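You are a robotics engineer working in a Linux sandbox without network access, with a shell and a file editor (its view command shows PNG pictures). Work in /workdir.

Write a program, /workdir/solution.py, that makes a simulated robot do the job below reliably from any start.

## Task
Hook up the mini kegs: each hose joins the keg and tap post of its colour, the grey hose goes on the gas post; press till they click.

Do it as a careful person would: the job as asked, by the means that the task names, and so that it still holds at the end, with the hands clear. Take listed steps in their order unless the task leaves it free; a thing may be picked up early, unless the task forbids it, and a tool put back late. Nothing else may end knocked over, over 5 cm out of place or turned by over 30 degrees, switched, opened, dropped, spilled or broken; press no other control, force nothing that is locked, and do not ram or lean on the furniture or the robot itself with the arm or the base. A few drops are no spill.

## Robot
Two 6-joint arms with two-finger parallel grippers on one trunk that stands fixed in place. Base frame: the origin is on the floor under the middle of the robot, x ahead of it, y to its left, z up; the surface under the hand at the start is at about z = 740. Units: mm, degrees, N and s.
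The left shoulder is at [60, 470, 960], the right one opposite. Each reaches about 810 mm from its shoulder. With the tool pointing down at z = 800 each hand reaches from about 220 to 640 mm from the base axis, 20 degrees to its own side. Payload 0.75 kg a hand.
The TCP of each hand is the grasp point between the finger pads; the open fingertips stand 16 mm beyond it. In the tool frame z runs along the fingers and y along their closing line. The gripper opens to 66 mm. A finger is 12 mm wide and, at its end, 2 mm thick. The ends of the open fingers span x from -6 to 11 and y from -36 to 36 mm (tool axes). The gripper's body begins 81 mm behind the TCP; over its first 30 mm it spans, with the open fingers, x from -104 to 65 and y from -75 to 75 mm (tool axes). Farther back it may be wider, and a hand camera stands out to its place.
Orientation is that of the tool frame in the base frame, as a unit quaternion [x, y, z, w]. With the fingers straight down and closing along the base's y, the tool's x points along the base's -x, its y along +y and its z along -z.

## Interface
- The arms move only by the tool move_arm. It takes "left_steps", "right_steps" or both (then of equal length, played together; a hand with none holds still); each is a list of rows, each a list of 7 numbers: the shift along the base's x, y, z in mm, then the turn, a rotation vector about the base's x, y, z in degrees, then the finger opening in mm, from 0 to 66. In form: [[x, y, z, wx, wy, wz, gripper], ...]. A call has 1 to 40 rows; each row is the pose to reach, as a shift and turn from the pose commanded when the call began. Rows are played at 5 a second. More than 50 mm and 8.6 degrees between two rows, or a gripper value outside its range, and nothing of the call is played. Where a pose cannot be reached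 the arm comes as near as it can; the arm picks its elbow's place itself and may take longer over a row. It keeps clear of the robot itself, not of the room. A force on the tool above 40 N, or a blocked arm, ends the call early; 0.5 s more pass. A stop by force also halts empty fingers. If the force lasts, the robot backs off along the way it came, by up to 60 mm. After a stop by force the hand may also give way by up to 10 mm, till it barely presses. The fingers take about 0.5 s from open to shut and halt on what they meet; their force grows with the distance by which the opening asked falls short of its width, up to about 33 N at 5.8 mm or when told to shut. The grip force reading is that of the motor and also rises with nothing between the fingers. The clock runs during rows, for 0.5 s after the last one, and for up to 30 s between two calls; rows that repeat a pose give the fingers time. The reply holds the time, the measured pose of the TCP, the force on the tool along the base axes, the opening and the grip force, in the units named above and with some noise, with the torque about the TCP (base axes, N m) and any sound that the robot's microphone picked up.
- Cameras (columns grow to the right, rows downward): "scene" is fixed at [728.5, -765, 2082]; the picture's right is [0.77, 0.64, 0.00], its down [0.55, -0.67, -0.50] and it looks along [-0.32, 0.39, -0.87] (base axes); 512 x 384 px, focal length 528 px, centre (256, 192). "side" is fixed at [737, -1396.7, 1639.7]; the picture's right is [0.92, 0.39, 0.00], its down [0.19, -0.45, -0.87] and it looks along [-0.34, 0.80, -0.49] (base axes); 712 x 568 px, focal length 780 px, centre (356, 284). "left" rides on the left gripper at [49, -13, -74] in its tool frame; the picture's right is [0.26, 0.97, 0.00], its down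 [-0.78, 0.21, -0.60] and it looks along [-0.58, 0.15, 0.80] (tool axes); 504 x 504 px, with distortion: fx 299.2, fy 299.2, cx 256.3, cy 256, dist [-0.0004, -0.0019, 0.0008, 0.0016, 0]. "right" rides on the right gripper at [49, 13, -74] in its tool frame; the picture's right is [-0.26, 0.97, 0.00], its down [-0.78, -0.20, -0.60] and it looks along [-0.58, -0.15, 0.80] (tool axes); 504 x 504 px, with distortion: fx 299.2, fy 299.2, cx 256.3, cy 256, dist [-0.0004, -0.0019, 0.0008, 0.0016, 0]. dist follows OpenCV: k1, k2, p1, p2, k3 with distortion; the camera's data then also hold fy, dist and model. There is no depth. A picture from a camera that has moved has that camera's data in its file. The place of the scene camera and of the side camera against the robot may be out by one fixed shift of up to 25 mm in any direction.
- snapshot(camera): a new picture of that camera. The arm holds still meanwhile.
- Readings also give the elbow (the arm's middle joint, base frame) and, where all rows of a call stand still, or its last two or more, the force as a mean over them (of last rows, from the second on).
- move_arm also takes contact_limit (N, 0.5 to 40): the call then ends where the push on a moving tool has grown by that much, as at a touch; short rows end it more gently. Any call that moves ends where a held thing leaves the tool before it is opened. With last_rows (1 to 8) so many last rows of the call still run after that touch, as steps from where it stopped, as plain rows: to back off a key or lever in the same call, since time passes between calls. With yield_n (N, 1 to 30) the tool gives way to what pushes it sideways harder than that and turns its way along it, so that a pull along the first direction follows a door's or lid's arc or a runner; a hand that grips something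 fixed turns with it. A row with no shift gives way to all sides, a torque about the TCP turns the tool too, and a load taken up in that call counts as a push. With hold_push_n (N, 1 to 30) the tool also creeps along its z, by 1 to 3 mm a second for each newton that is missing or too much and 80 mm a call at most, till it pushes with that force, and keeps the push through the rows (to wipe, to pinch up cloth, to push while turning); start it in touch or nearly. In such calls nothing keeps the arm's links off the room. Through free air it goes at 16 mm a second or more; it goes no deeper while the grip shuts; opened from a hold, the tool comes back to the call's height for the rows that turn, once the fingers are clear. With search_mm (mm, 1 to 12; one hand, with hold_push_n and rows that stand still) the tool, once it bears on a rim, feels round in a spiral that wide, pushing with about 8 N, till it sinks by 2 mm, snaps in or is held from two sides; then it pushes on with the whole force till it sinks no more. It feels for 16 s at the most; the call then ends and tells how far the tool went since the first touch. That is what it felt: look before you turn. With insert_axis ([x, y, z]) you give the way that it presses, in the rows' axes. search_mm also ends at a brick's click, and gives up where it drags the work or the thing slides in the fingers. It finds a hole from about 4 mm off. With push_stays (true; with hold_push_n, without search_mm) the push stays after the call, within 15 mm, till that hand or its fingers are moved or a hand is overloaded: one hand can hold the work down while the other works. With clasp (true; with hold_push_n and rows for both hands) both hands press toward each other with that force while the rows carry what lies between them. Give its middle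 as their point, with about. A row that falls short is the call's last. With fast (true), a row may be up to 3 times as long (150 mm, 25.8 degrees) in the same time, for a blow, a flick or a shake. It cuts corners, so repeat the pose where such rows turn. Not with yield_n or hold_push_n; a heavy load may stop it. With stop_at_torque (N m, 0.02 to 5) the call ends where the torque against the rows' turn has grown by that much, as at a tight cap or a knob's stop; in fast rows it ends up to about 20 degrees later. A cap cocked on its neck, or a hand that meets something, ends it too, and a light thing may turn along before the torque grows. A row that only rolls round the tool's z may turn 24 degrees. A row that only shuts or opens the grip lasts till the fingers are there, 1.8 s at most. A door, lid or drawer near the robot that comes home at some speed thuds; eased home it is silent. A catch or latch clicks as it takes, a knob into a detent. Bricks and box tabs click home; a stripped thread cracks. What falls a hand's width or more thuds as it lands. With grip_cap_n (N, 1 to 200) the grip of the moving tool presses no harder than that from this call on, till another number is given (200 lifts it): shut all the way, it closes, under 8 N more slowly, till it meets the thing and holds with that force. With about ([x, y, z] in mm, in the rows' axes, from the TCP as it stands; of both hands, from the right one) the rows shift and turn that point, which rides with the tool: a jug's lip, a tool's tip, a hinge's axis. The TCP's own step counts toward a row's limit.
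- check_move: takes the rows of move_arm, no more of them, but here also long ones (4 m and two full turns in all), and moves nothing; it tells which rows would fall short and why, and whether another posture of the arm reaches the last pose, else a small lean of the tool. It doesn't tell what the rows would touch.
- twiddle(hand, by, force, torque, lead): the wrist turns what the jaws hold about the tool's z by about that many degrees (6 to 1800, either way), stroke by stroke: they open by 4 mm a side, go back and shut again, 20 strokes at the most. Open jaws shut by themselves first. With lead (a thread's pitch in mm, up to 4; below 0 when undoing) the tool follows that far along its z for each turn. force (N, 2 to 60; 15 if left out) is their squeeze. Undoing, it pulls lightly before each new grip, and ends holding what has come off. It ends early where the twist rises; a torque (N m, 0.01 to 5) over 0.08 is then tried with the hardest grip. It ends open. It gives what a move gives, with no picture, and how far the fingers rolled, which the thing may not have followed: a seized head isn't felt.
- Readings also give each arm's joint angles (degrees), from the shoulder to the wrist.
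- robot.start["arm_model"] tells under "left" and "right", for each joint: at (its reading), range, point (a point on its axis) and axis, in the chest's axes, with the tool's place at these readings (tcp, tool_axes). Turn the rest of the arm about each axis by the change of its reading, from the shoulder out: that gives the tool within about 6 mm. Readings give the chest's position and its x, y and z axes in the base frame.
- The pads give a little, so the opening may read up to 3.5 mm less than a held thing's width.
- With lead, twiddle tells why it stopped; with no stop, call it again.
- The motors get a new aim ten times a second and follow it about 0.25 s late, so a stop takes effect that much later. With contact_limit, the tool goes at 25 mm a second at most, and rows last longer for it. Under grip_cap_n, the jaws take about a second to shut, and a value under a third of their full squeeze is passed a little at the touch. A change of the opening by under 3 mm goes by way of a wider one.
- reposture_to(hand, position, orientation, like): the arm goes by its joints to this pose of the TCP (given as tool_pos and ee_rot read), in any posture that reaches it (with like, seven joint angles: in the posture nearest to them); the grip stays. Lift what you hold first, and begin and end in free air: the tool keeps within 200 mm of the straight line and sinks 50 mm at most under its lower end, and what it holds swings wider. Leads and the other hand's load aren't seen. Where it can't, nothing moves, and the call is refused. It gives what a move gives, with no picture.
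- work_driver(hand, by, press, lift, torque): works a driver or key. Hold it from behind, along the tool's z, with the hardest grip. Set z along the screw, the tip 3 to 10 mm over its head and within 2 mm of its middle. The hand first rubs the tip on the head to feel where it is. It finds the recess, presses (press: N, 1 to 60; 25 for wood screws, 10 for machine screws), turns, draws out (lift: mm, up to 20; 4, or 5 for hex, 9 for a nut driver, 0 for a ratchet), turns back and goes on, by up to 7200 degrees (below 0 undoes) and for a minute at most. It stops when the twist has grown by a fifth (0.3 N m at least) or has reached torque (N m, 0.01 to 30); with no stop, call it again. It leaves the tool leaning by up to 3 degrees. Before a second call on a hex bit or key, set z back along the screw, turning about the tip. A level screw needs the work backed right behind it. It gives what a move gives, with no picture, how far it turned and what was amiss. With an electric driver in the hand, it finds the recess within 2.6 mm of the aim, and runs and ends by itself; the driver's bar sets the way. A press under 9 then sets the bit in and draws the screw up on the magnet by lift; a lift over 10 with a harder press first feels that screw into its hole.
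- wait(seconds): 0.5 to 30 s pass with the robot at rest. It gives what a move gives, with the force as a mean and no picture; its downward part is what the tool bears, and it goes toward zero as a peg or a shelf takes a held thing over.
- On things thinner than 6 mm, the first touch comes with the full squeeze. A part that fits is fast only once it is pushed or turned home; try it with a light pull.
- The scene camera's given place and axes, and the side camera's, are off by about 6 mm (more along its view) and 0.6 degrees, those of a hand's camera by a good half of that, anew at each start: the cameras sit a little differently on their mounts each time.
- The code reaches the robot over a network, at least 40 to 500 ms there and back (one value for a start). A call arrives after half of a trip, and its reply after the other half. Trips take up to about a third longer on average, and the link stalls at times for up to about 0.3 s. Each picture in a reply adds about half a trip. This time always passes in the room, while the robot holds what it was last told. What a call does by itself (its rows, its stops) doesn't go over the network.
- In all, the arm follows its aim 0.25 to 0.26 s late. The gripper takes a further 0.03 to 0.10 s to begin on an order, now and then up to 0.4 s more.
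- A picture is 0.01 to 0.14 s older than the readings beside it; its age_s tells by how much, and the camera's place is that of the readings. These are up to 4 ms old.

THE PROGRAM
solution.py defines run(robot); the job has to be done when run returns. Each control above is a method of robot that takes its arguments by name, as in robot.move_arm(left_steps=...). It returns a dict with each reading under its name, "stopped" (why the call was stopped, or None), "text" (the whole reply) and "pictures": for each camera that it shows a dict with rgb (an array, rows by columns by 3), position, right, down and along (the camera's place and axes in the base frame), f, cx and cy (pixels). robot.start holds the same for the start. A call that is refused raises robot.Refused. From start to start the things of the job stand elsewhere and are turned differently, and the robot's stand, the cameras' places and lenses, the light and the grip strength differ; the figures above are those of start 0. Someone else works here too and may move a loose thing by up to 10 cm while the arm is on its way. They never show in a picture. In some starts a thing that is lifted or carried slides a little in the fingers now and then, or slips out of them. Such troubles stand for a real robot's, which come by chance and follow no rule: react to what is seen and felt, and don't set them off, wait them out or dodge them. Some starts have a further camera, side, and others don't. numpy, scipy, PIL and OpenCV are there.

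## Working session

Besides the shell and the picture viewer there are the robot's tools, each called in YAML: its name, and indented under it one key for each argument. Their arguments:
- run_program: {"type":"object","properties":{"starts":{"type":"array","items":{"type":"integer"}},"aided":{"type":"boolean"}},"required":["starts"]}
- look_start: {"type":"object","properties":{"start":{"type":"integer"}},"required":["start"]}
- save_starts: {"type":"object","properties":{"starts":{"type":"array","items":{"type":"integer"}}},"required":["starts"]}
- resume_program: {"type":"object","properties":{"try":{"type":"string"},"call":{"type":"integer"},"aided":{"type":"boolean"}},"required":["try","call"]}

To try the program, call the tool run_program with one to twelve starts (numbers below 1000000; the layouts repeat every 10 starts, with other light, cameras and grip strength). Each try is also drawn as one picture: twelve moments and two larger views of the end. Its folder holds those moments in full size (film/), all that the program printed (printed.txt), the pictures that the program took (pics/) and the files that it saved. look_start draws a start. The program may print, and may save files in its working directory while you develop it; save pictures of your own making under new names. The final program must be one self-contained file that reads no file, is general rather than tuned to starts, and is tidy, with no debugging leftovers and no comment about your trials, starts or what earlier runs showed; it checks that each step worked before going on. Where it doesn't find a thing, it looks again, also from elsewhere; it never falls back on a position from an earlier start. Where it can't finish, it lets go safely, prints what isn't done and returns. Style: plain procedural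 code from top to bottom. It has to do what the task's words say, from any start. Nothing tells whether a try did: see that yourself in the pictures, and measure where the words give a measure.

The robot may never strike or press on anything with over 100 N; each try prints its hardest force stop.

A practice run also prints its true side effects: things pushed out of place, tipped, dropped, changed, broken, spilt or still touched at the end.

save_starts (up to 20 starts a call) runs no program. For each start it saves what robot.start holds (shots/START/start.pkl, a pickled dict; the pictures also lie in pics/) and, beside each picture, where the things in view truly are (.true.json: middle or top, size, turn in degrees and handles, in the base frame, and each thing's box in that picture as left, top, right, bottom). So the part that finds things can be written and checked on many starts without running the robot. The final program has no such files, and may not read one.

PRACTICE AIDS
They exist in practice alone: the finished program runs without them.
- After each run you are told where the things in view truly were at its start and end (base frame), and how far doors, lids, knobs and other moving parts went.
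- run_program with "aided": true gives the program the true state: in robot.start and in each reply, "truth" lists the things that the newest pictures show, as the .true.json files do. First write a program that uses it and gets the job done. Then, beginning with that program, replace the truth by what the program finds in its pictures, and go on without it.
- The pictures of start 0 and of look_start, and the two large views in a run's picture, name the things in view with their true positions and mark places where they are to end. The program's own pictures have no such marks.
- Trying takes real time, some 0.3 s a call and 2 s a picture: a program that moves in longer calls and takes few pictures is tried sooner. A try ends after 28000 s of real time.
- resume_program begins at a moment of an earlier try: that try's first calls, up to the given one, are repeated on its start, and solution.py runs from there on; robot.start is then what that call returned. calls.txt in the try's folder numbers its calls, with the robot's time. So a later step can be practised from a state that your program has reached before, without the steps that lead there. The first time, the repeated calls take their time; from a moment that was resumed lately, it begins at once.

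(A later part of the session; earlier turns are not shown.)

View /workdir/v/a.png

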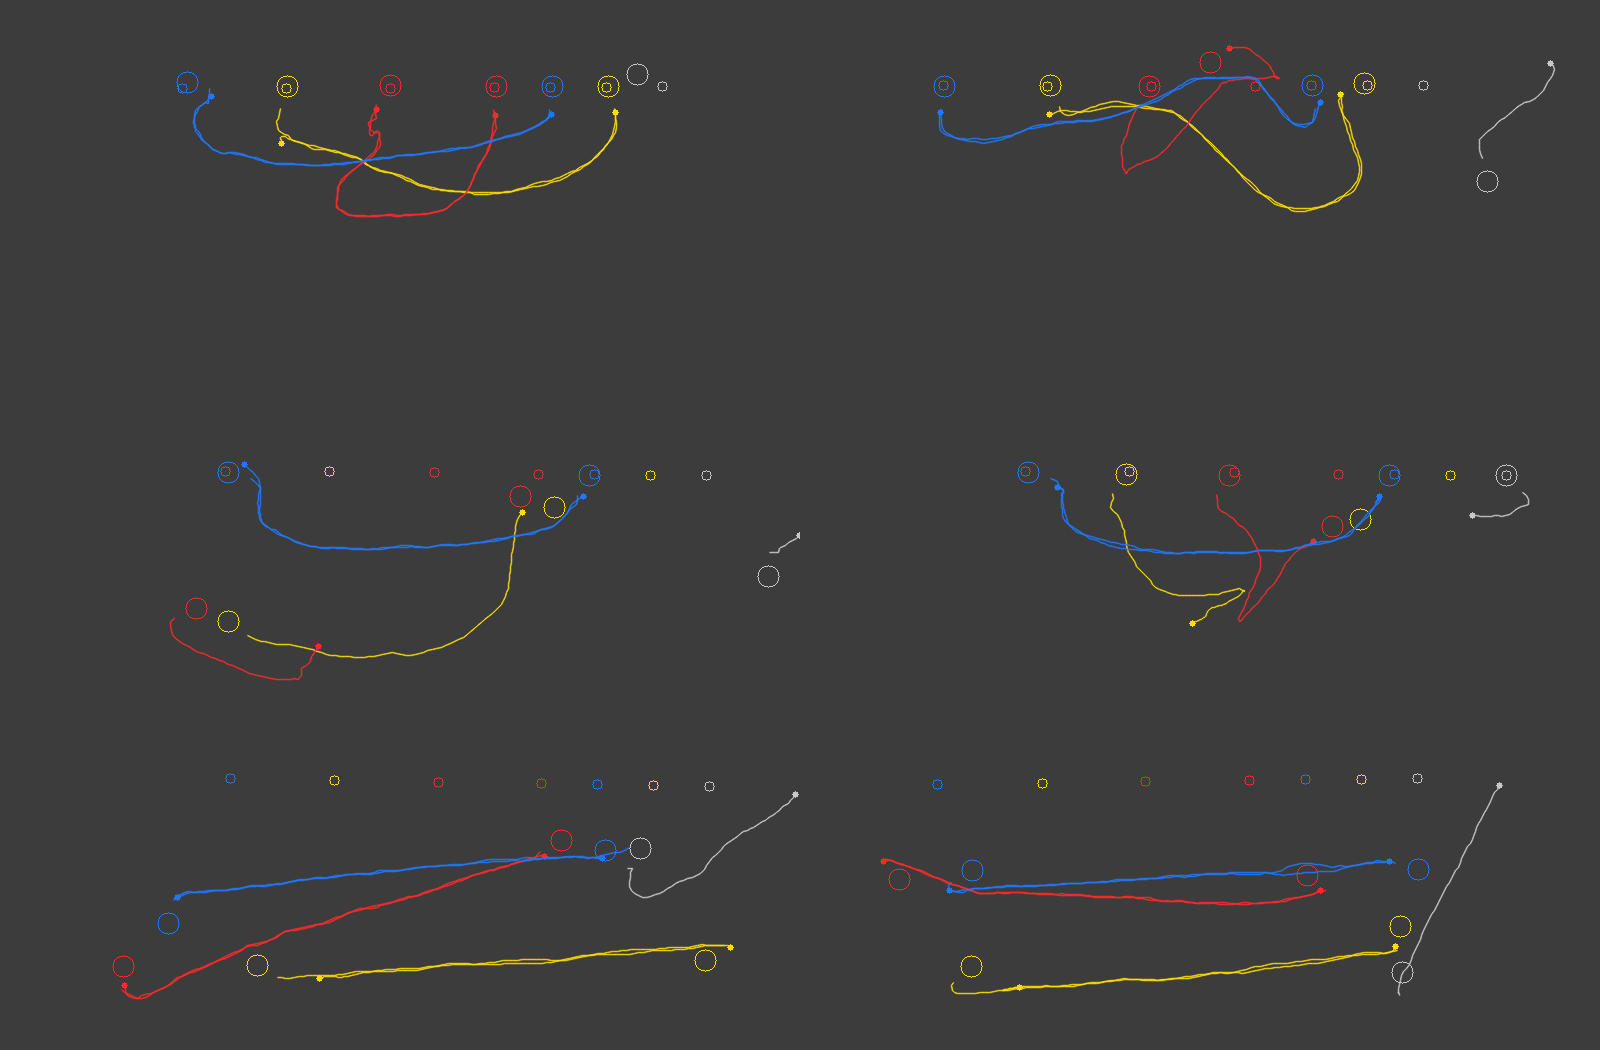

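```bash
cd /workdir && ls && wc -l src/*.py && cat build.sh && cat src/p6_act.py
```

```text
__pycache__
build.sh
cache
dev
pics
runs
shots
solution.py
src
src_v2
src_v3
start0
v
xbuild.sh
   62 src/p0_head.py
  164 src/p1_arm.py
  202 src/p2_calib.py
  171 src/p3_find.py
  250 src/p4_plugs.py
  383 src/p5_plan.py
  449 src/p6_act.py
 1681 total
#!/bin/bash
cd /workdir; cat src/p*.py > solution.py; [ "$1" = dev ] && cat dev/trace.py >> solution.py; python -m pyflakes solution.py 2>/dev/null; python -m py_compile solution.py; wc -l solution.py

# ---------------------------------------------------------------- moving about

PARK = (320, 440, 1020, 0, 0)
SAFE_HEIGHT = TABLE + 245


def leg_cost(arm, first, last, solids, held, ends):
    """The cost of a move by the joints: its length, and how far it nears things, sweeps low or stretches a held hose."""
    floor = TABLE + 110 if held else SAFE_HEIGHT - 15
    tips = FINGERS[::2] if held is None else np.concatenate([FINGERS[::2], rims(held['place'], held['axis'], COLLAR)[::6]])
    cost, stretch, before = np.abs(last - first).max() / 150, 0.0, forward(arm, first + arm['error'][:6])[0]
    for q in np.linspace(first, last, 2 + int(np.abs(last - first).max() / 5))[1:]:
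        pose = forward(arm, q + arm['error'][:6])
        points = np.concatenate([arm_points(arm, q, pose)[::2], pose[0] + tips @ pose[1].T])
        room = min(clearance(points, solids), points[:, 2].min() - TABLE)
        step, before = pose[0] - before, pose[0]
        cost += (np.linalg.norm(step) + 10) / 300 * (1 + 60 * ramp(room, 28, -10) ** 2) + 5 * (room < 0)
        cost += np.linalg.norm(step[:2]) / 40 * ramp(pose[0][2], floor, floor - 90)
        for end in ends:
            stretch = max(stretch, np.linalg.norm(pose[0] + 35 * pose[1] @ held['barb'] - end))
    return cost + 4 * ramp(stretch, 500, 700)


def lifted(arm, pose, height):
    """Joints for a pose raised to a height, and drawn in as far as the arm needs for that."""
    inward = unit((arm['shoulder'] - pose[0]) * [1, 1, 0])
    for back in range(0, 200, 30):
        q = joints_for(arm, (pose[0] + max(height - pose[0][2], 0) * UP + back * inward, pose[1]))
        if q is not None:
            return q
    return None


def travel(work, arm, goal, held=None):
    """Take a hand to a true pose by the clearest of a few ways; tells whether it got there."""
    if np.linalg.norm(arm['command'][0] - arm['read'][0]) > 30:
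        arm['command'] = arm['read']
    here, last = tool_pose(arm), joints_for(arm, goal)
    if last is None:
        return False
    solids, ends, ahead = obstacles(work), other_ends(work, held) if held else [], row_axes(work['posts'])[:, 0]

    def cost(first, last):
        return leg_cost(arm, first, last, solids, held, ends)

    def stops(pose):
        low = pose[0][2] + 45 if held else SAFE_HEIGHT
        front = (pose[0] - ahead * np.clip(pose[0][0] - 330, 0, 80), pose[1])
        ways = [(pose, low), (pose, SAFE_HEIGHT + 65), (front, pose[0][2] if held else low), (front, SAFE_HEIGHT + 65)]
        return [q for way in ways if (q := lifted(arm, *way)) is not None]

    outs = [(0.0, [])] + [(0.3 + cost(arm['joints'], q), [q]) for q in stops(here)]
    ins = [(0.0, [])] + [(0.3 + cost(q, last), [q]) for q in stops(goal)]
    best = (np.inf, [])
    for known, out, into in sorted([(a + b, out, into) for a, out in outs for b, into in ins], key=lambda way: way[0]):
        if known < best[0]:
            best = min(best, (known + cost((out or [arm['joints']])[0], (into or [last])[0]), out + into), key=lambda way: way[0])
    reply = play(work['robot'], work['arms'], {arm['hand']: by_joints(arm, best[1] + [last], 25.0 if held else 36.0)})
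    if reply['stopped'] and not (held and not holds(arm)):
        shift(work, arm, 30 * unit(here[0] - tool_pose(arm)[0] + 10 * UP) + 30 * UP, 10.0)
    return not reply['stopped'] and np.linalg.norm(tool_pose(arm)[0] - goal[0]) < 35


def make_room(work, arm=None):
    """Park every hand but the one that is to work."""
    for other in work['arms'].values():
        if other is not arm and np.linalg.norm(tool_pose(other)[0] - mirrored(other, *PARK)[0]) > 60:
            travel(work, other, mirrored(other, *PARK))


def settle(work, arm, goal, within, tries):
    """Steer till the tool is within a level and a vertical distance of a pose; returns how far it is off."""
    for _ in range(tries):
        reply = steer(work['robot'], work['arms'], arm, goal)
        miss = goal[0] - tool_pose(arm)[0]
        if reply is None or reply['stopped']:
            return np.inf
        if np.linalg.norm(miss[:2]) < within[0] and abs(miss[2]) < within[1]:
            break
    return np.linalg.norm(miss)


def shift(work, arm, change, step=20.0):
    goal = (arm['command'][0] + change, arm['command'][1])
    return play(work['robot'], work['arms'], {arm['hand']: straight(arm['command'], goal, step)})


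def set_grip(work, arm, opening):
    arm['grip'] = opening
    play(work['robot'], work['arms'], {arm['hand']: [arm['command']] * 3})


def let_go(work, arm):
    """Open the fingers and draw them clear."""
    set_grip(work, arm, OPENING)
    back = (arm['command'][0] + draw_back(tool_pose(arm)), arm['command'][1])
    play(work['robot'], work['arms'], {arm['hand']: straight(arm['command'], back, 20.0) + straight(back, retreat(back, 70), 20.0)})


def holds(arm):
    return arm['grip'] == 0 and arm['opening'] > 17


# ---------------------------------------------------------------- keeping track of the plugs

def loose_counts(work):
    counts = {colour: sum(key[1] == colour and key not in work['seated'] for key in work['posts']) for colour in COLOURS}
    return {colour: count for colour, count in counts.items() if count}


def take_stock(work, views, y_range=(-640, 640)):
    """Bring the list of loose plugs up to date; those that the views cannot show stay as they were."""
    counts, known = loose_counts(work), work['plugs']
    solids = np.concatenate([work['fixed'], *map(plug_solids, work['seated'].values())])
    found = [next((other for other in known if other['colour'] == plug['colour'] and gap(plug, other) < 6), {}) | plug | dict(fresh=False)
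             for plug in find_plugs(views, counts, solids, y_range)]
    kept = [plug for plug in known if all(gap(plug, other) > 25 for other in found if len(other['views']) > 1)
            and (len(seeing(views, middle(plug))) < 2 or not y_range[0] + 30 < plug['place'][1] < y_range[1] - 30)]
    work['plugs'] = []
    for colour, count in counts.items():
        new, old = ([plug for plug in plugs if plug['colour'] == colour] for plugs in (found, kept))
        old.sort(key=lambda plug: -min([gap(plug, other) for other in new], default=0))
        sure = [plug for plug in new if len(plug['views']) > 1 and plug['merit'] > 0.25]
        unsure = [plug for plug in new if all(gap(plug, other) > 45 for other in sure + old)]
        work['plugs'] += (sure + old + unsure)[:count]


def trace_hoses(work, views, plugs):
    """Note how the hoses run at some plugs that the views show well."""
    maps = [hose_maps(view, [*plugs, *work['plugs'], *work['seated'].values()]) for view in views]
    for plug in plugs:
        hose = follow_hose(views, maps, plug, work['fixed'], 240)
        plug.update(hose=hose, lead=bearings(plug, hose)[:11][-1], cloud=hose_cloud(views, maps, middle(plug), work['fixed']), fresh=True)


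def view_from(work, arm, camera, spot):
    """A picture of a spot from a given place, if possible with its width along the row; None if the hand cannot get there."""
    ways = []
    for azimuth in range(0, 360, 30):
        axes = leaning(azimuth, 10)
        axes = turn(np.degrees(np.cross(unit(axes @ arm['mount'][1] @ [0, -0.42, 1]), unit(spot - camera)))) @ axes
        pose = (camera - axes @ arm['mount'][0], axes)
        cost = pose_cost(arm, pose, obstacles(work))
        if cost < 3:
            cost += np.abs(joints_for(arm, pose) - arm['joints']).max() / 120 + 4 * (1 + axes[2, 2]) + 2 * abs(axes[0, 1])
            ways.append((cost, pose))
    if ways and travel(work, arm, min(ways, key=lambda way: way[0])[1]):
        return look(work['robot'], arm)
    return None


def views_around(work, spot):
    """Pictures of a spot from three sides, by the nearer hand."""
    arm = min(work['arms'].values(), key=lambda arm: np.linalg.norm(arm['shoulder'] - spot))
    make_room(work, arm)
    arm['grip'] = 66.0
    front, row = max(spot[0] - 140, 235), max(place[0] for place in work['posts'].values())
    back, side = min(front + 190, max(row, spot[0] + 50) - 25), np.sign(tool_pose(arm)[0][1] - spot[1] + 1e-6)
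    height, views = max(SAFE_HEIGHT + 65, spot[2] + 160), []
    for x, y in ((back, 120 * side), (front, 0), (back, -120 * side)):
        for share in (1.0, 0.7, 0.4):
            view = view_from(work, arm, np.array([spot[0] + share * (x - spot[0]), spot[1] + share * y, height]), spot)
            if view:
                views.append(view)
                break
    return views


def inspect(work, plug):
    """Take a close look at the place of a plug, and at the hoses around it."""
    spot = middle(plug)
    views = views_around(work, spot)
    work['plugs'] = [other for other in work['plugs'] if other is not plug]
    if views:
        take_stock(work, views, (spot[1] - 170, spot[1] + 170))
        found = [other for other in work['plugs'] if set(map(id, other['views'])) & set(map(id, views))]
        trace_hoses(work, views, [other for other in found if gap(other, plug) < 70])


def search(work):
    """Look over the whole table again."""
    make_room(work)
    for arm in work['arms'].values():
        arm['grip'] = 66.0
    take_stock(work, survey(work['robot'], work['arms']))


# ---------------------------------------------------------------- taking a plug and pressing it home

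def take(work, job):
    """Close the fingers on a plug; returns how it sits in the hand, or None if the hand has come away empty."""
    arm, plug, grasp = job['arm'], job['plug'], job['grasp']
    make_room(work, arm)
    for other in work['plugs']:
        other['fresh'] = False
    arm['grip'] = OPENING
    if not travel(work, arm, retreat(job['pose'], 62)):
        return None
    view = look(work['robot'], arm)
    place, axis, quality = fit_plug([view], plug['colour'], plug['place'], plug['axis'], (9, 9, 1.5, 3, 3), 6.0)
    if quality < 0.45:
        return None
    barb = find_barb([view], plug['colour'], place, axis)[0]
    if angle_between(barb, plug['barb']) > 14:
        barb = unit(plug['barb'] - (plug['barb'] @ axis) * axis)
    pose, held = grasp_pose(dict(plug, place=place, axis=axis, barb=barb), grasp)
    there = settle(work, arm, retreat(pose, 32), (2, 5), 3) < 8 and settle(work, arm, pose, (1.5, 1.2), 4) < 4
    if there and arm['opening'] < OPENING + 1.2:
        reached = tool_pose(arm)
        set_grip(work, arm, 0.0)
        if abs(arm['opening'] - held['width']) < 2.5:
            return job['held'] | held | dict(place=held['place'] + reached[1].T @ (pose[0] - reached[0]) * [1, 0, 1])
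    let_go(work, arm)
    return None


def leave(work, arm, held, plug):
    """Let go of a plug that is not on its post, and note where to look for it."""
    left = in_room(held, tool_pose(arm))
    if holds(arm):
        let_go(work, arm)
    else:
        left.update(place=left['place'] * [1, 1, 0] + TABLE * UP, axis=UP)
    work['plugs'].append(dict(colour=plug['colour'], place=left['place'], axis=left['axis'], barb=left['barb'], views=[], fresh=False))


def put_down(work, arm, held, plug, key):
    """Bring a held plug down onto an open part of the table; returns how it then sits in the hand."""
    spots = free_spots(work, plug, key)
    for attempt in range(4):
        spot = spots[attempt][1]
        pose = best_stand(work, arm, held, plug, key, spots[attempt:])[1] or (spot + 45 * UP, leaning(heading(spot - arm['shoulder']), 0))
        there = travel(work, arm, (pose[0] + 50 * UP, pose[1]), held)
        if not holds(arm):
            return held
        before, held = held, fit_in_hand(look(work['robot'], arm), held) or held
        if there and angle_between(before['axis'], held['axis']) < 7:
            break
    place, axes = (pose[0] + 50 * UP, pose[1]) if there else tool_pose(arm)
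    points = place + np.vstack([FINGERS, HAND, *(rims(held['place'], held['axis'], part) for part in (COLLAR, BODY))]) @ axes.T
    drop = points[:, 2].min() - TABLE
    drop = next((down for down in np.arange(0, drop, 5) if clearance(points - down * UP, work['fixed']) < 2), drop)
    settle(work, arm, (place - (drop - 12) * UP, axes), (3, 4), 2)
    settle(work, arm, (place - drop * UP, axes), (3, 1.5), 2)
    return held


def slide(work, arm, change):
    """Move a held plug just over the table."""
    place, axes = tool_pose(arm)
    for goal in (place + 3 * UP, place + change / 2 + 3 * UP, place + change + 3 * UP, place + change):
        if not holds(arm) or settle(work, arm, (goal, axes), (5, 2), 2) == np.inf:
            break


def sag_of(arm):
    """How far the joints' commands lead them through the arm's own weight."""
    return inverse(arm, arm['command']) - inverse(arm, arm['read']) - arm['slack']


def push(work, arm, post, sag, force, rocking=False):
    """Bear down on a plug with a force, following where its post has led it; rocking and twisting free it if it binds."""
    bend = deflection(arm, post + 10 * UP, -force * UP)
    place, axes = forward(arm, inverse(arm, arm['read']) + sag + bend + np.clip(3 * bend, -SLACK, SLACK))
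    path, pivot = straight(arm['command'], (place, axes), 9.0), post + 10 * UP - tool_pose(arm)[0]
    for angle in range(30, 721, 30) if rocking else ():
        swing = turn(ramp(abs(angle - 360), 360, 270) * (2.5 * towards(angle / 2) + 8 * np.sin(np.radians(angle)) * UP))
        path.append((place + pivot - swing @ pivot, swing @ axes))
    return play(work['robot'], work['arms'], {arm['hand']: path})


def bear_down(work, arm, post, sag):
    """Press harder and harder on a plug; tells whether it clicked."""
    for force, rocking in ((7, False), (12, False), (17, False), (17, True), (22, True), (27, True)):
        if arm['clicked'] or not holds(arm) or push(work, arm, post, sag, force, rocking)['stopped'] or np.linalg.norm(arm['force']) > 32:
            break
    push(work, arm, post, sag, 0)
    return arm['clicked']


def press(work, arm, pose, post):
    """Put a plug that hovers at its post on, and press it home; returns how far it stays too high, or None if it clicked."""
    def height():
        return tool_pose(arm)[0][2] - pose[0][2]

    arm['clicked'] = False
    steer(work['robot'], work['arms'], arm, (pose[0] + 22 * UP, pose[1]), 5.0)
    sag = sag_of(arm)
    steer(work['robot'], work['arms'], arm, (pose[0] + 8 * UP, pose[1]), 5.0)
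    if height() > 15:
        steer(work['robot'], work['arms'], arm, (tool_pose(arm)[0] - 6 * UP, tool_pose(arm)[1]), 5.0)
    if height() < 15:
        steer(work['robot'], work['arms'], arm, (tool_pose(arm)[0] - (height() - 1) * UP, tool_pose(arm)[1]), 5.0)
        if not bear_down(work, arm, post, sag) and holds(arm) and -3 < height() < 9:
            set_grip(work, arm, arm['opening'] + 5)
            set_grip(work, arm, 0.0)
            bear_down(work, arm, post, sag)
    return None if arm['clicked'] else height()


def connect(work, arm, held, key):
    """Carry a held plug to its post and press it home; returns the hold, and whether the plug is on."""
    post, nudges, stalls = work['posts'][key], [0.0, 3.5, -3.5], 0
    for _ in range(6):
        cost, azimuth = best_seat(work, arm, held, key, {})
        if cost == np.inf or not holds(arm) or not nudges or stalls > 1:
            break
        pose = upright_pose(held, post, azimuth)
        hover = (pose[0] + 58 * UP - 10 * unit(pose[1][:, 0] * [1, 1, 0]), pose[1])
        if not travel(work, arm, retreat(pose, 60) if joints_for(arm, hover) is None else hover, held) or not holds(arm):
            continue
        view = look(work['robot'], arm)
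        seen = fit_in_hand(view, held)
        if seen is None and held['width'] > 2 * BODY[2]:
            break
        held = seen or held
        carried = in_room(held, view['tool'])
        covers = [rims(carried['place'], carried['axis'], part, 1.5) for part in (COLLAR, BODY)]
        seen, quality = fit_post([view], key[1], post, (5, 5, 2), 5.0, covers)
        target = (seen if quality > 0.5 else post) + nudges[0] * unit(np.cross(pose[1][:, 1], UP))
        pose = upright_pose(held, target, heading(carried['barb']))
        if angle_between(carried['axis'], UP) > 15 or pose_cost(arm, pose, without_post(obstacles(work), post)) == np.inf:
            continue
        if settle(work, arm, (pose[0] + 30 * UP, pose[1]), (1.0, 4), 5) > 6 or not holds(arm):
            continue
        height = press(work, arm, pose, target)
        if height is None:
            return held, True
        nudges, stalls = (nudges[1:], stalls) if height > 12 else (nudges, stalls + 1)
        settle(work, arm, (pose[0] + 40 * UP, pose[1]), (5, 12), 2)
    return held, False


def finish(work, job, held):
    """Lift a plug that the fingers hold, and take it to its post or, failing that, to a better place."""
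    arm, plug, key, done = job['arm'], job['plug'], job['key'], False
    shift(work, arm, 65 * UP)
    if holds(arm):
        held = fit_in_hand(look(work['robot'], arm), held) or held
    if holds(arm) and job['kind'] == 'seat':
        held, done = connect(work, arm, held, key)
        work['refused'] += [key] * (holds(arm) and not done)
    if done:
        work['seated'][key] = dict(in_room(held, tool_pose(arm)), place=work['posts'][key], axis=UP)
        let_go(work, arm)
        return
    if holds(arm):
        held = put_down(work, arm, held, plug, key)
        work['stood'].append(key)
    leave(work, arm, held, plug)


def do_job(work, job):
    held = take(work, job)
    if held is None:
        work['failed'].append(job['pose'])
        return
    work['plugs'] = [other for other in work['plugs'] if other is not job['plug']]
    if job['kind'] == 'slide':
        slide(work, job['arm'], job['change'])
        work['slid'].append(job['key'])
        leave(work, job['arm'], held, job['plug'])
    else:
        finish(work, job, held)


def press_again(work, key, plug):
    """Press on a plug that stands on its post but may not be home; if it stays high, it is put on anew."""
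    post = work['posts'][key]
    for pick in ways_to_take(work, plug, 8)[:9:4]:
        job, arm = dict(pick, kind='seat', key=key), pick['arm']
        held = take(work, job)
        if held is not None:
            arm['clicked'] = False
            if not bear_down(work, arm, post, sag_of(arm)) and plug['place'][2] - post[2] > 3.5:
                return finish(work, job, held)
            let_go(work, arm)
            work['seated'][key] = plug
            return


def check_posts(work):
    """Look at every post: a plug that has come off counts as loose again, and one that stands high is pressed again."""
    views = []
    for key, post in sorted(work['posts'].items(), key=lambda item: item[1][1]):
        if len(seeing(views, post + 22 * UP, 310)) < 3:
            views = views_around(work, post + 22 * UP)
        if len(seeing(views, post + 22 * UP)) < 2:
            continue
        plug, clicked = plug_on(seeing(views, post + 22 * UP), key[1], post), work['seated'].pop(key, None)
        if plug and clicked and plug['place'][2] - post[2] < 1.5:
            work['seated'][key] = plug
        elif plug:
            trace_hoses(work, views, [plug])
            press_again(work, key, plug)


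# ---------------------------------------------------------------- the job

def get_ready(robot):
    """Calibrate the arms and find the posts and plugs; None if that fails even after a second look."""
    arms, views = {hand: make_arm(robot.start, hand) for hand in HANDS}, []
    for _ in range(2):
        views += survey(robot, arms)
        posts = find_posts(views) if calibrate(arms, views) else {}
        if len(posts) == 7:
            work = dict(robot=robot, arms=arms, posts=posts, fixed=fixed_solids(posts), plugs=[], seated={},
                        failed=[], stood=[], slid=[], refused=[])
            take_stock(work, views)
            return work
    return None


def connect_all(work):
    """Do one job after the other till no known plug is left that a hand can do anything with."""
    given_up, jobs = len(work['posts']), 0
    for _ in range(80):
        missing = sum(loose_counts(work).values()) - len(work['plugs'])
        unseen = [plug for plug in work['plugs'] if 'hose' not in plug]
        if missing > given_up:
            search(work)
            given_up = len(work['posts'])
        elif unseen:
            inspect(work, unseen[0])
        elif jobs > 22 or (job := plan_slide(work) or choose_job(work)) is None:
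            return
        elif not job['plug']['fresh']:
            inspect(work, job['plug'])
        else:
            do_job(work, job)
            given_up, jobs = missing, jobs + 1


def run(robot):
    work = get_ready(robot)
    if work is None:
        print('Nothing is hooked up: the posts were not found.')
        return
    for attempt in range(3):
        if attempt:
            search(work)
        connect_all(work)
        check_posts(work)
        if not loose_counts(work):
            break
    make_room(work)
    missing = [' '.join(key[::-1]) for key in work['posts'] if key not in work['seated']]
    print('Not hooked up: ' + ', '.join(missing) if missing else 'All plugs have clicked home.')
```

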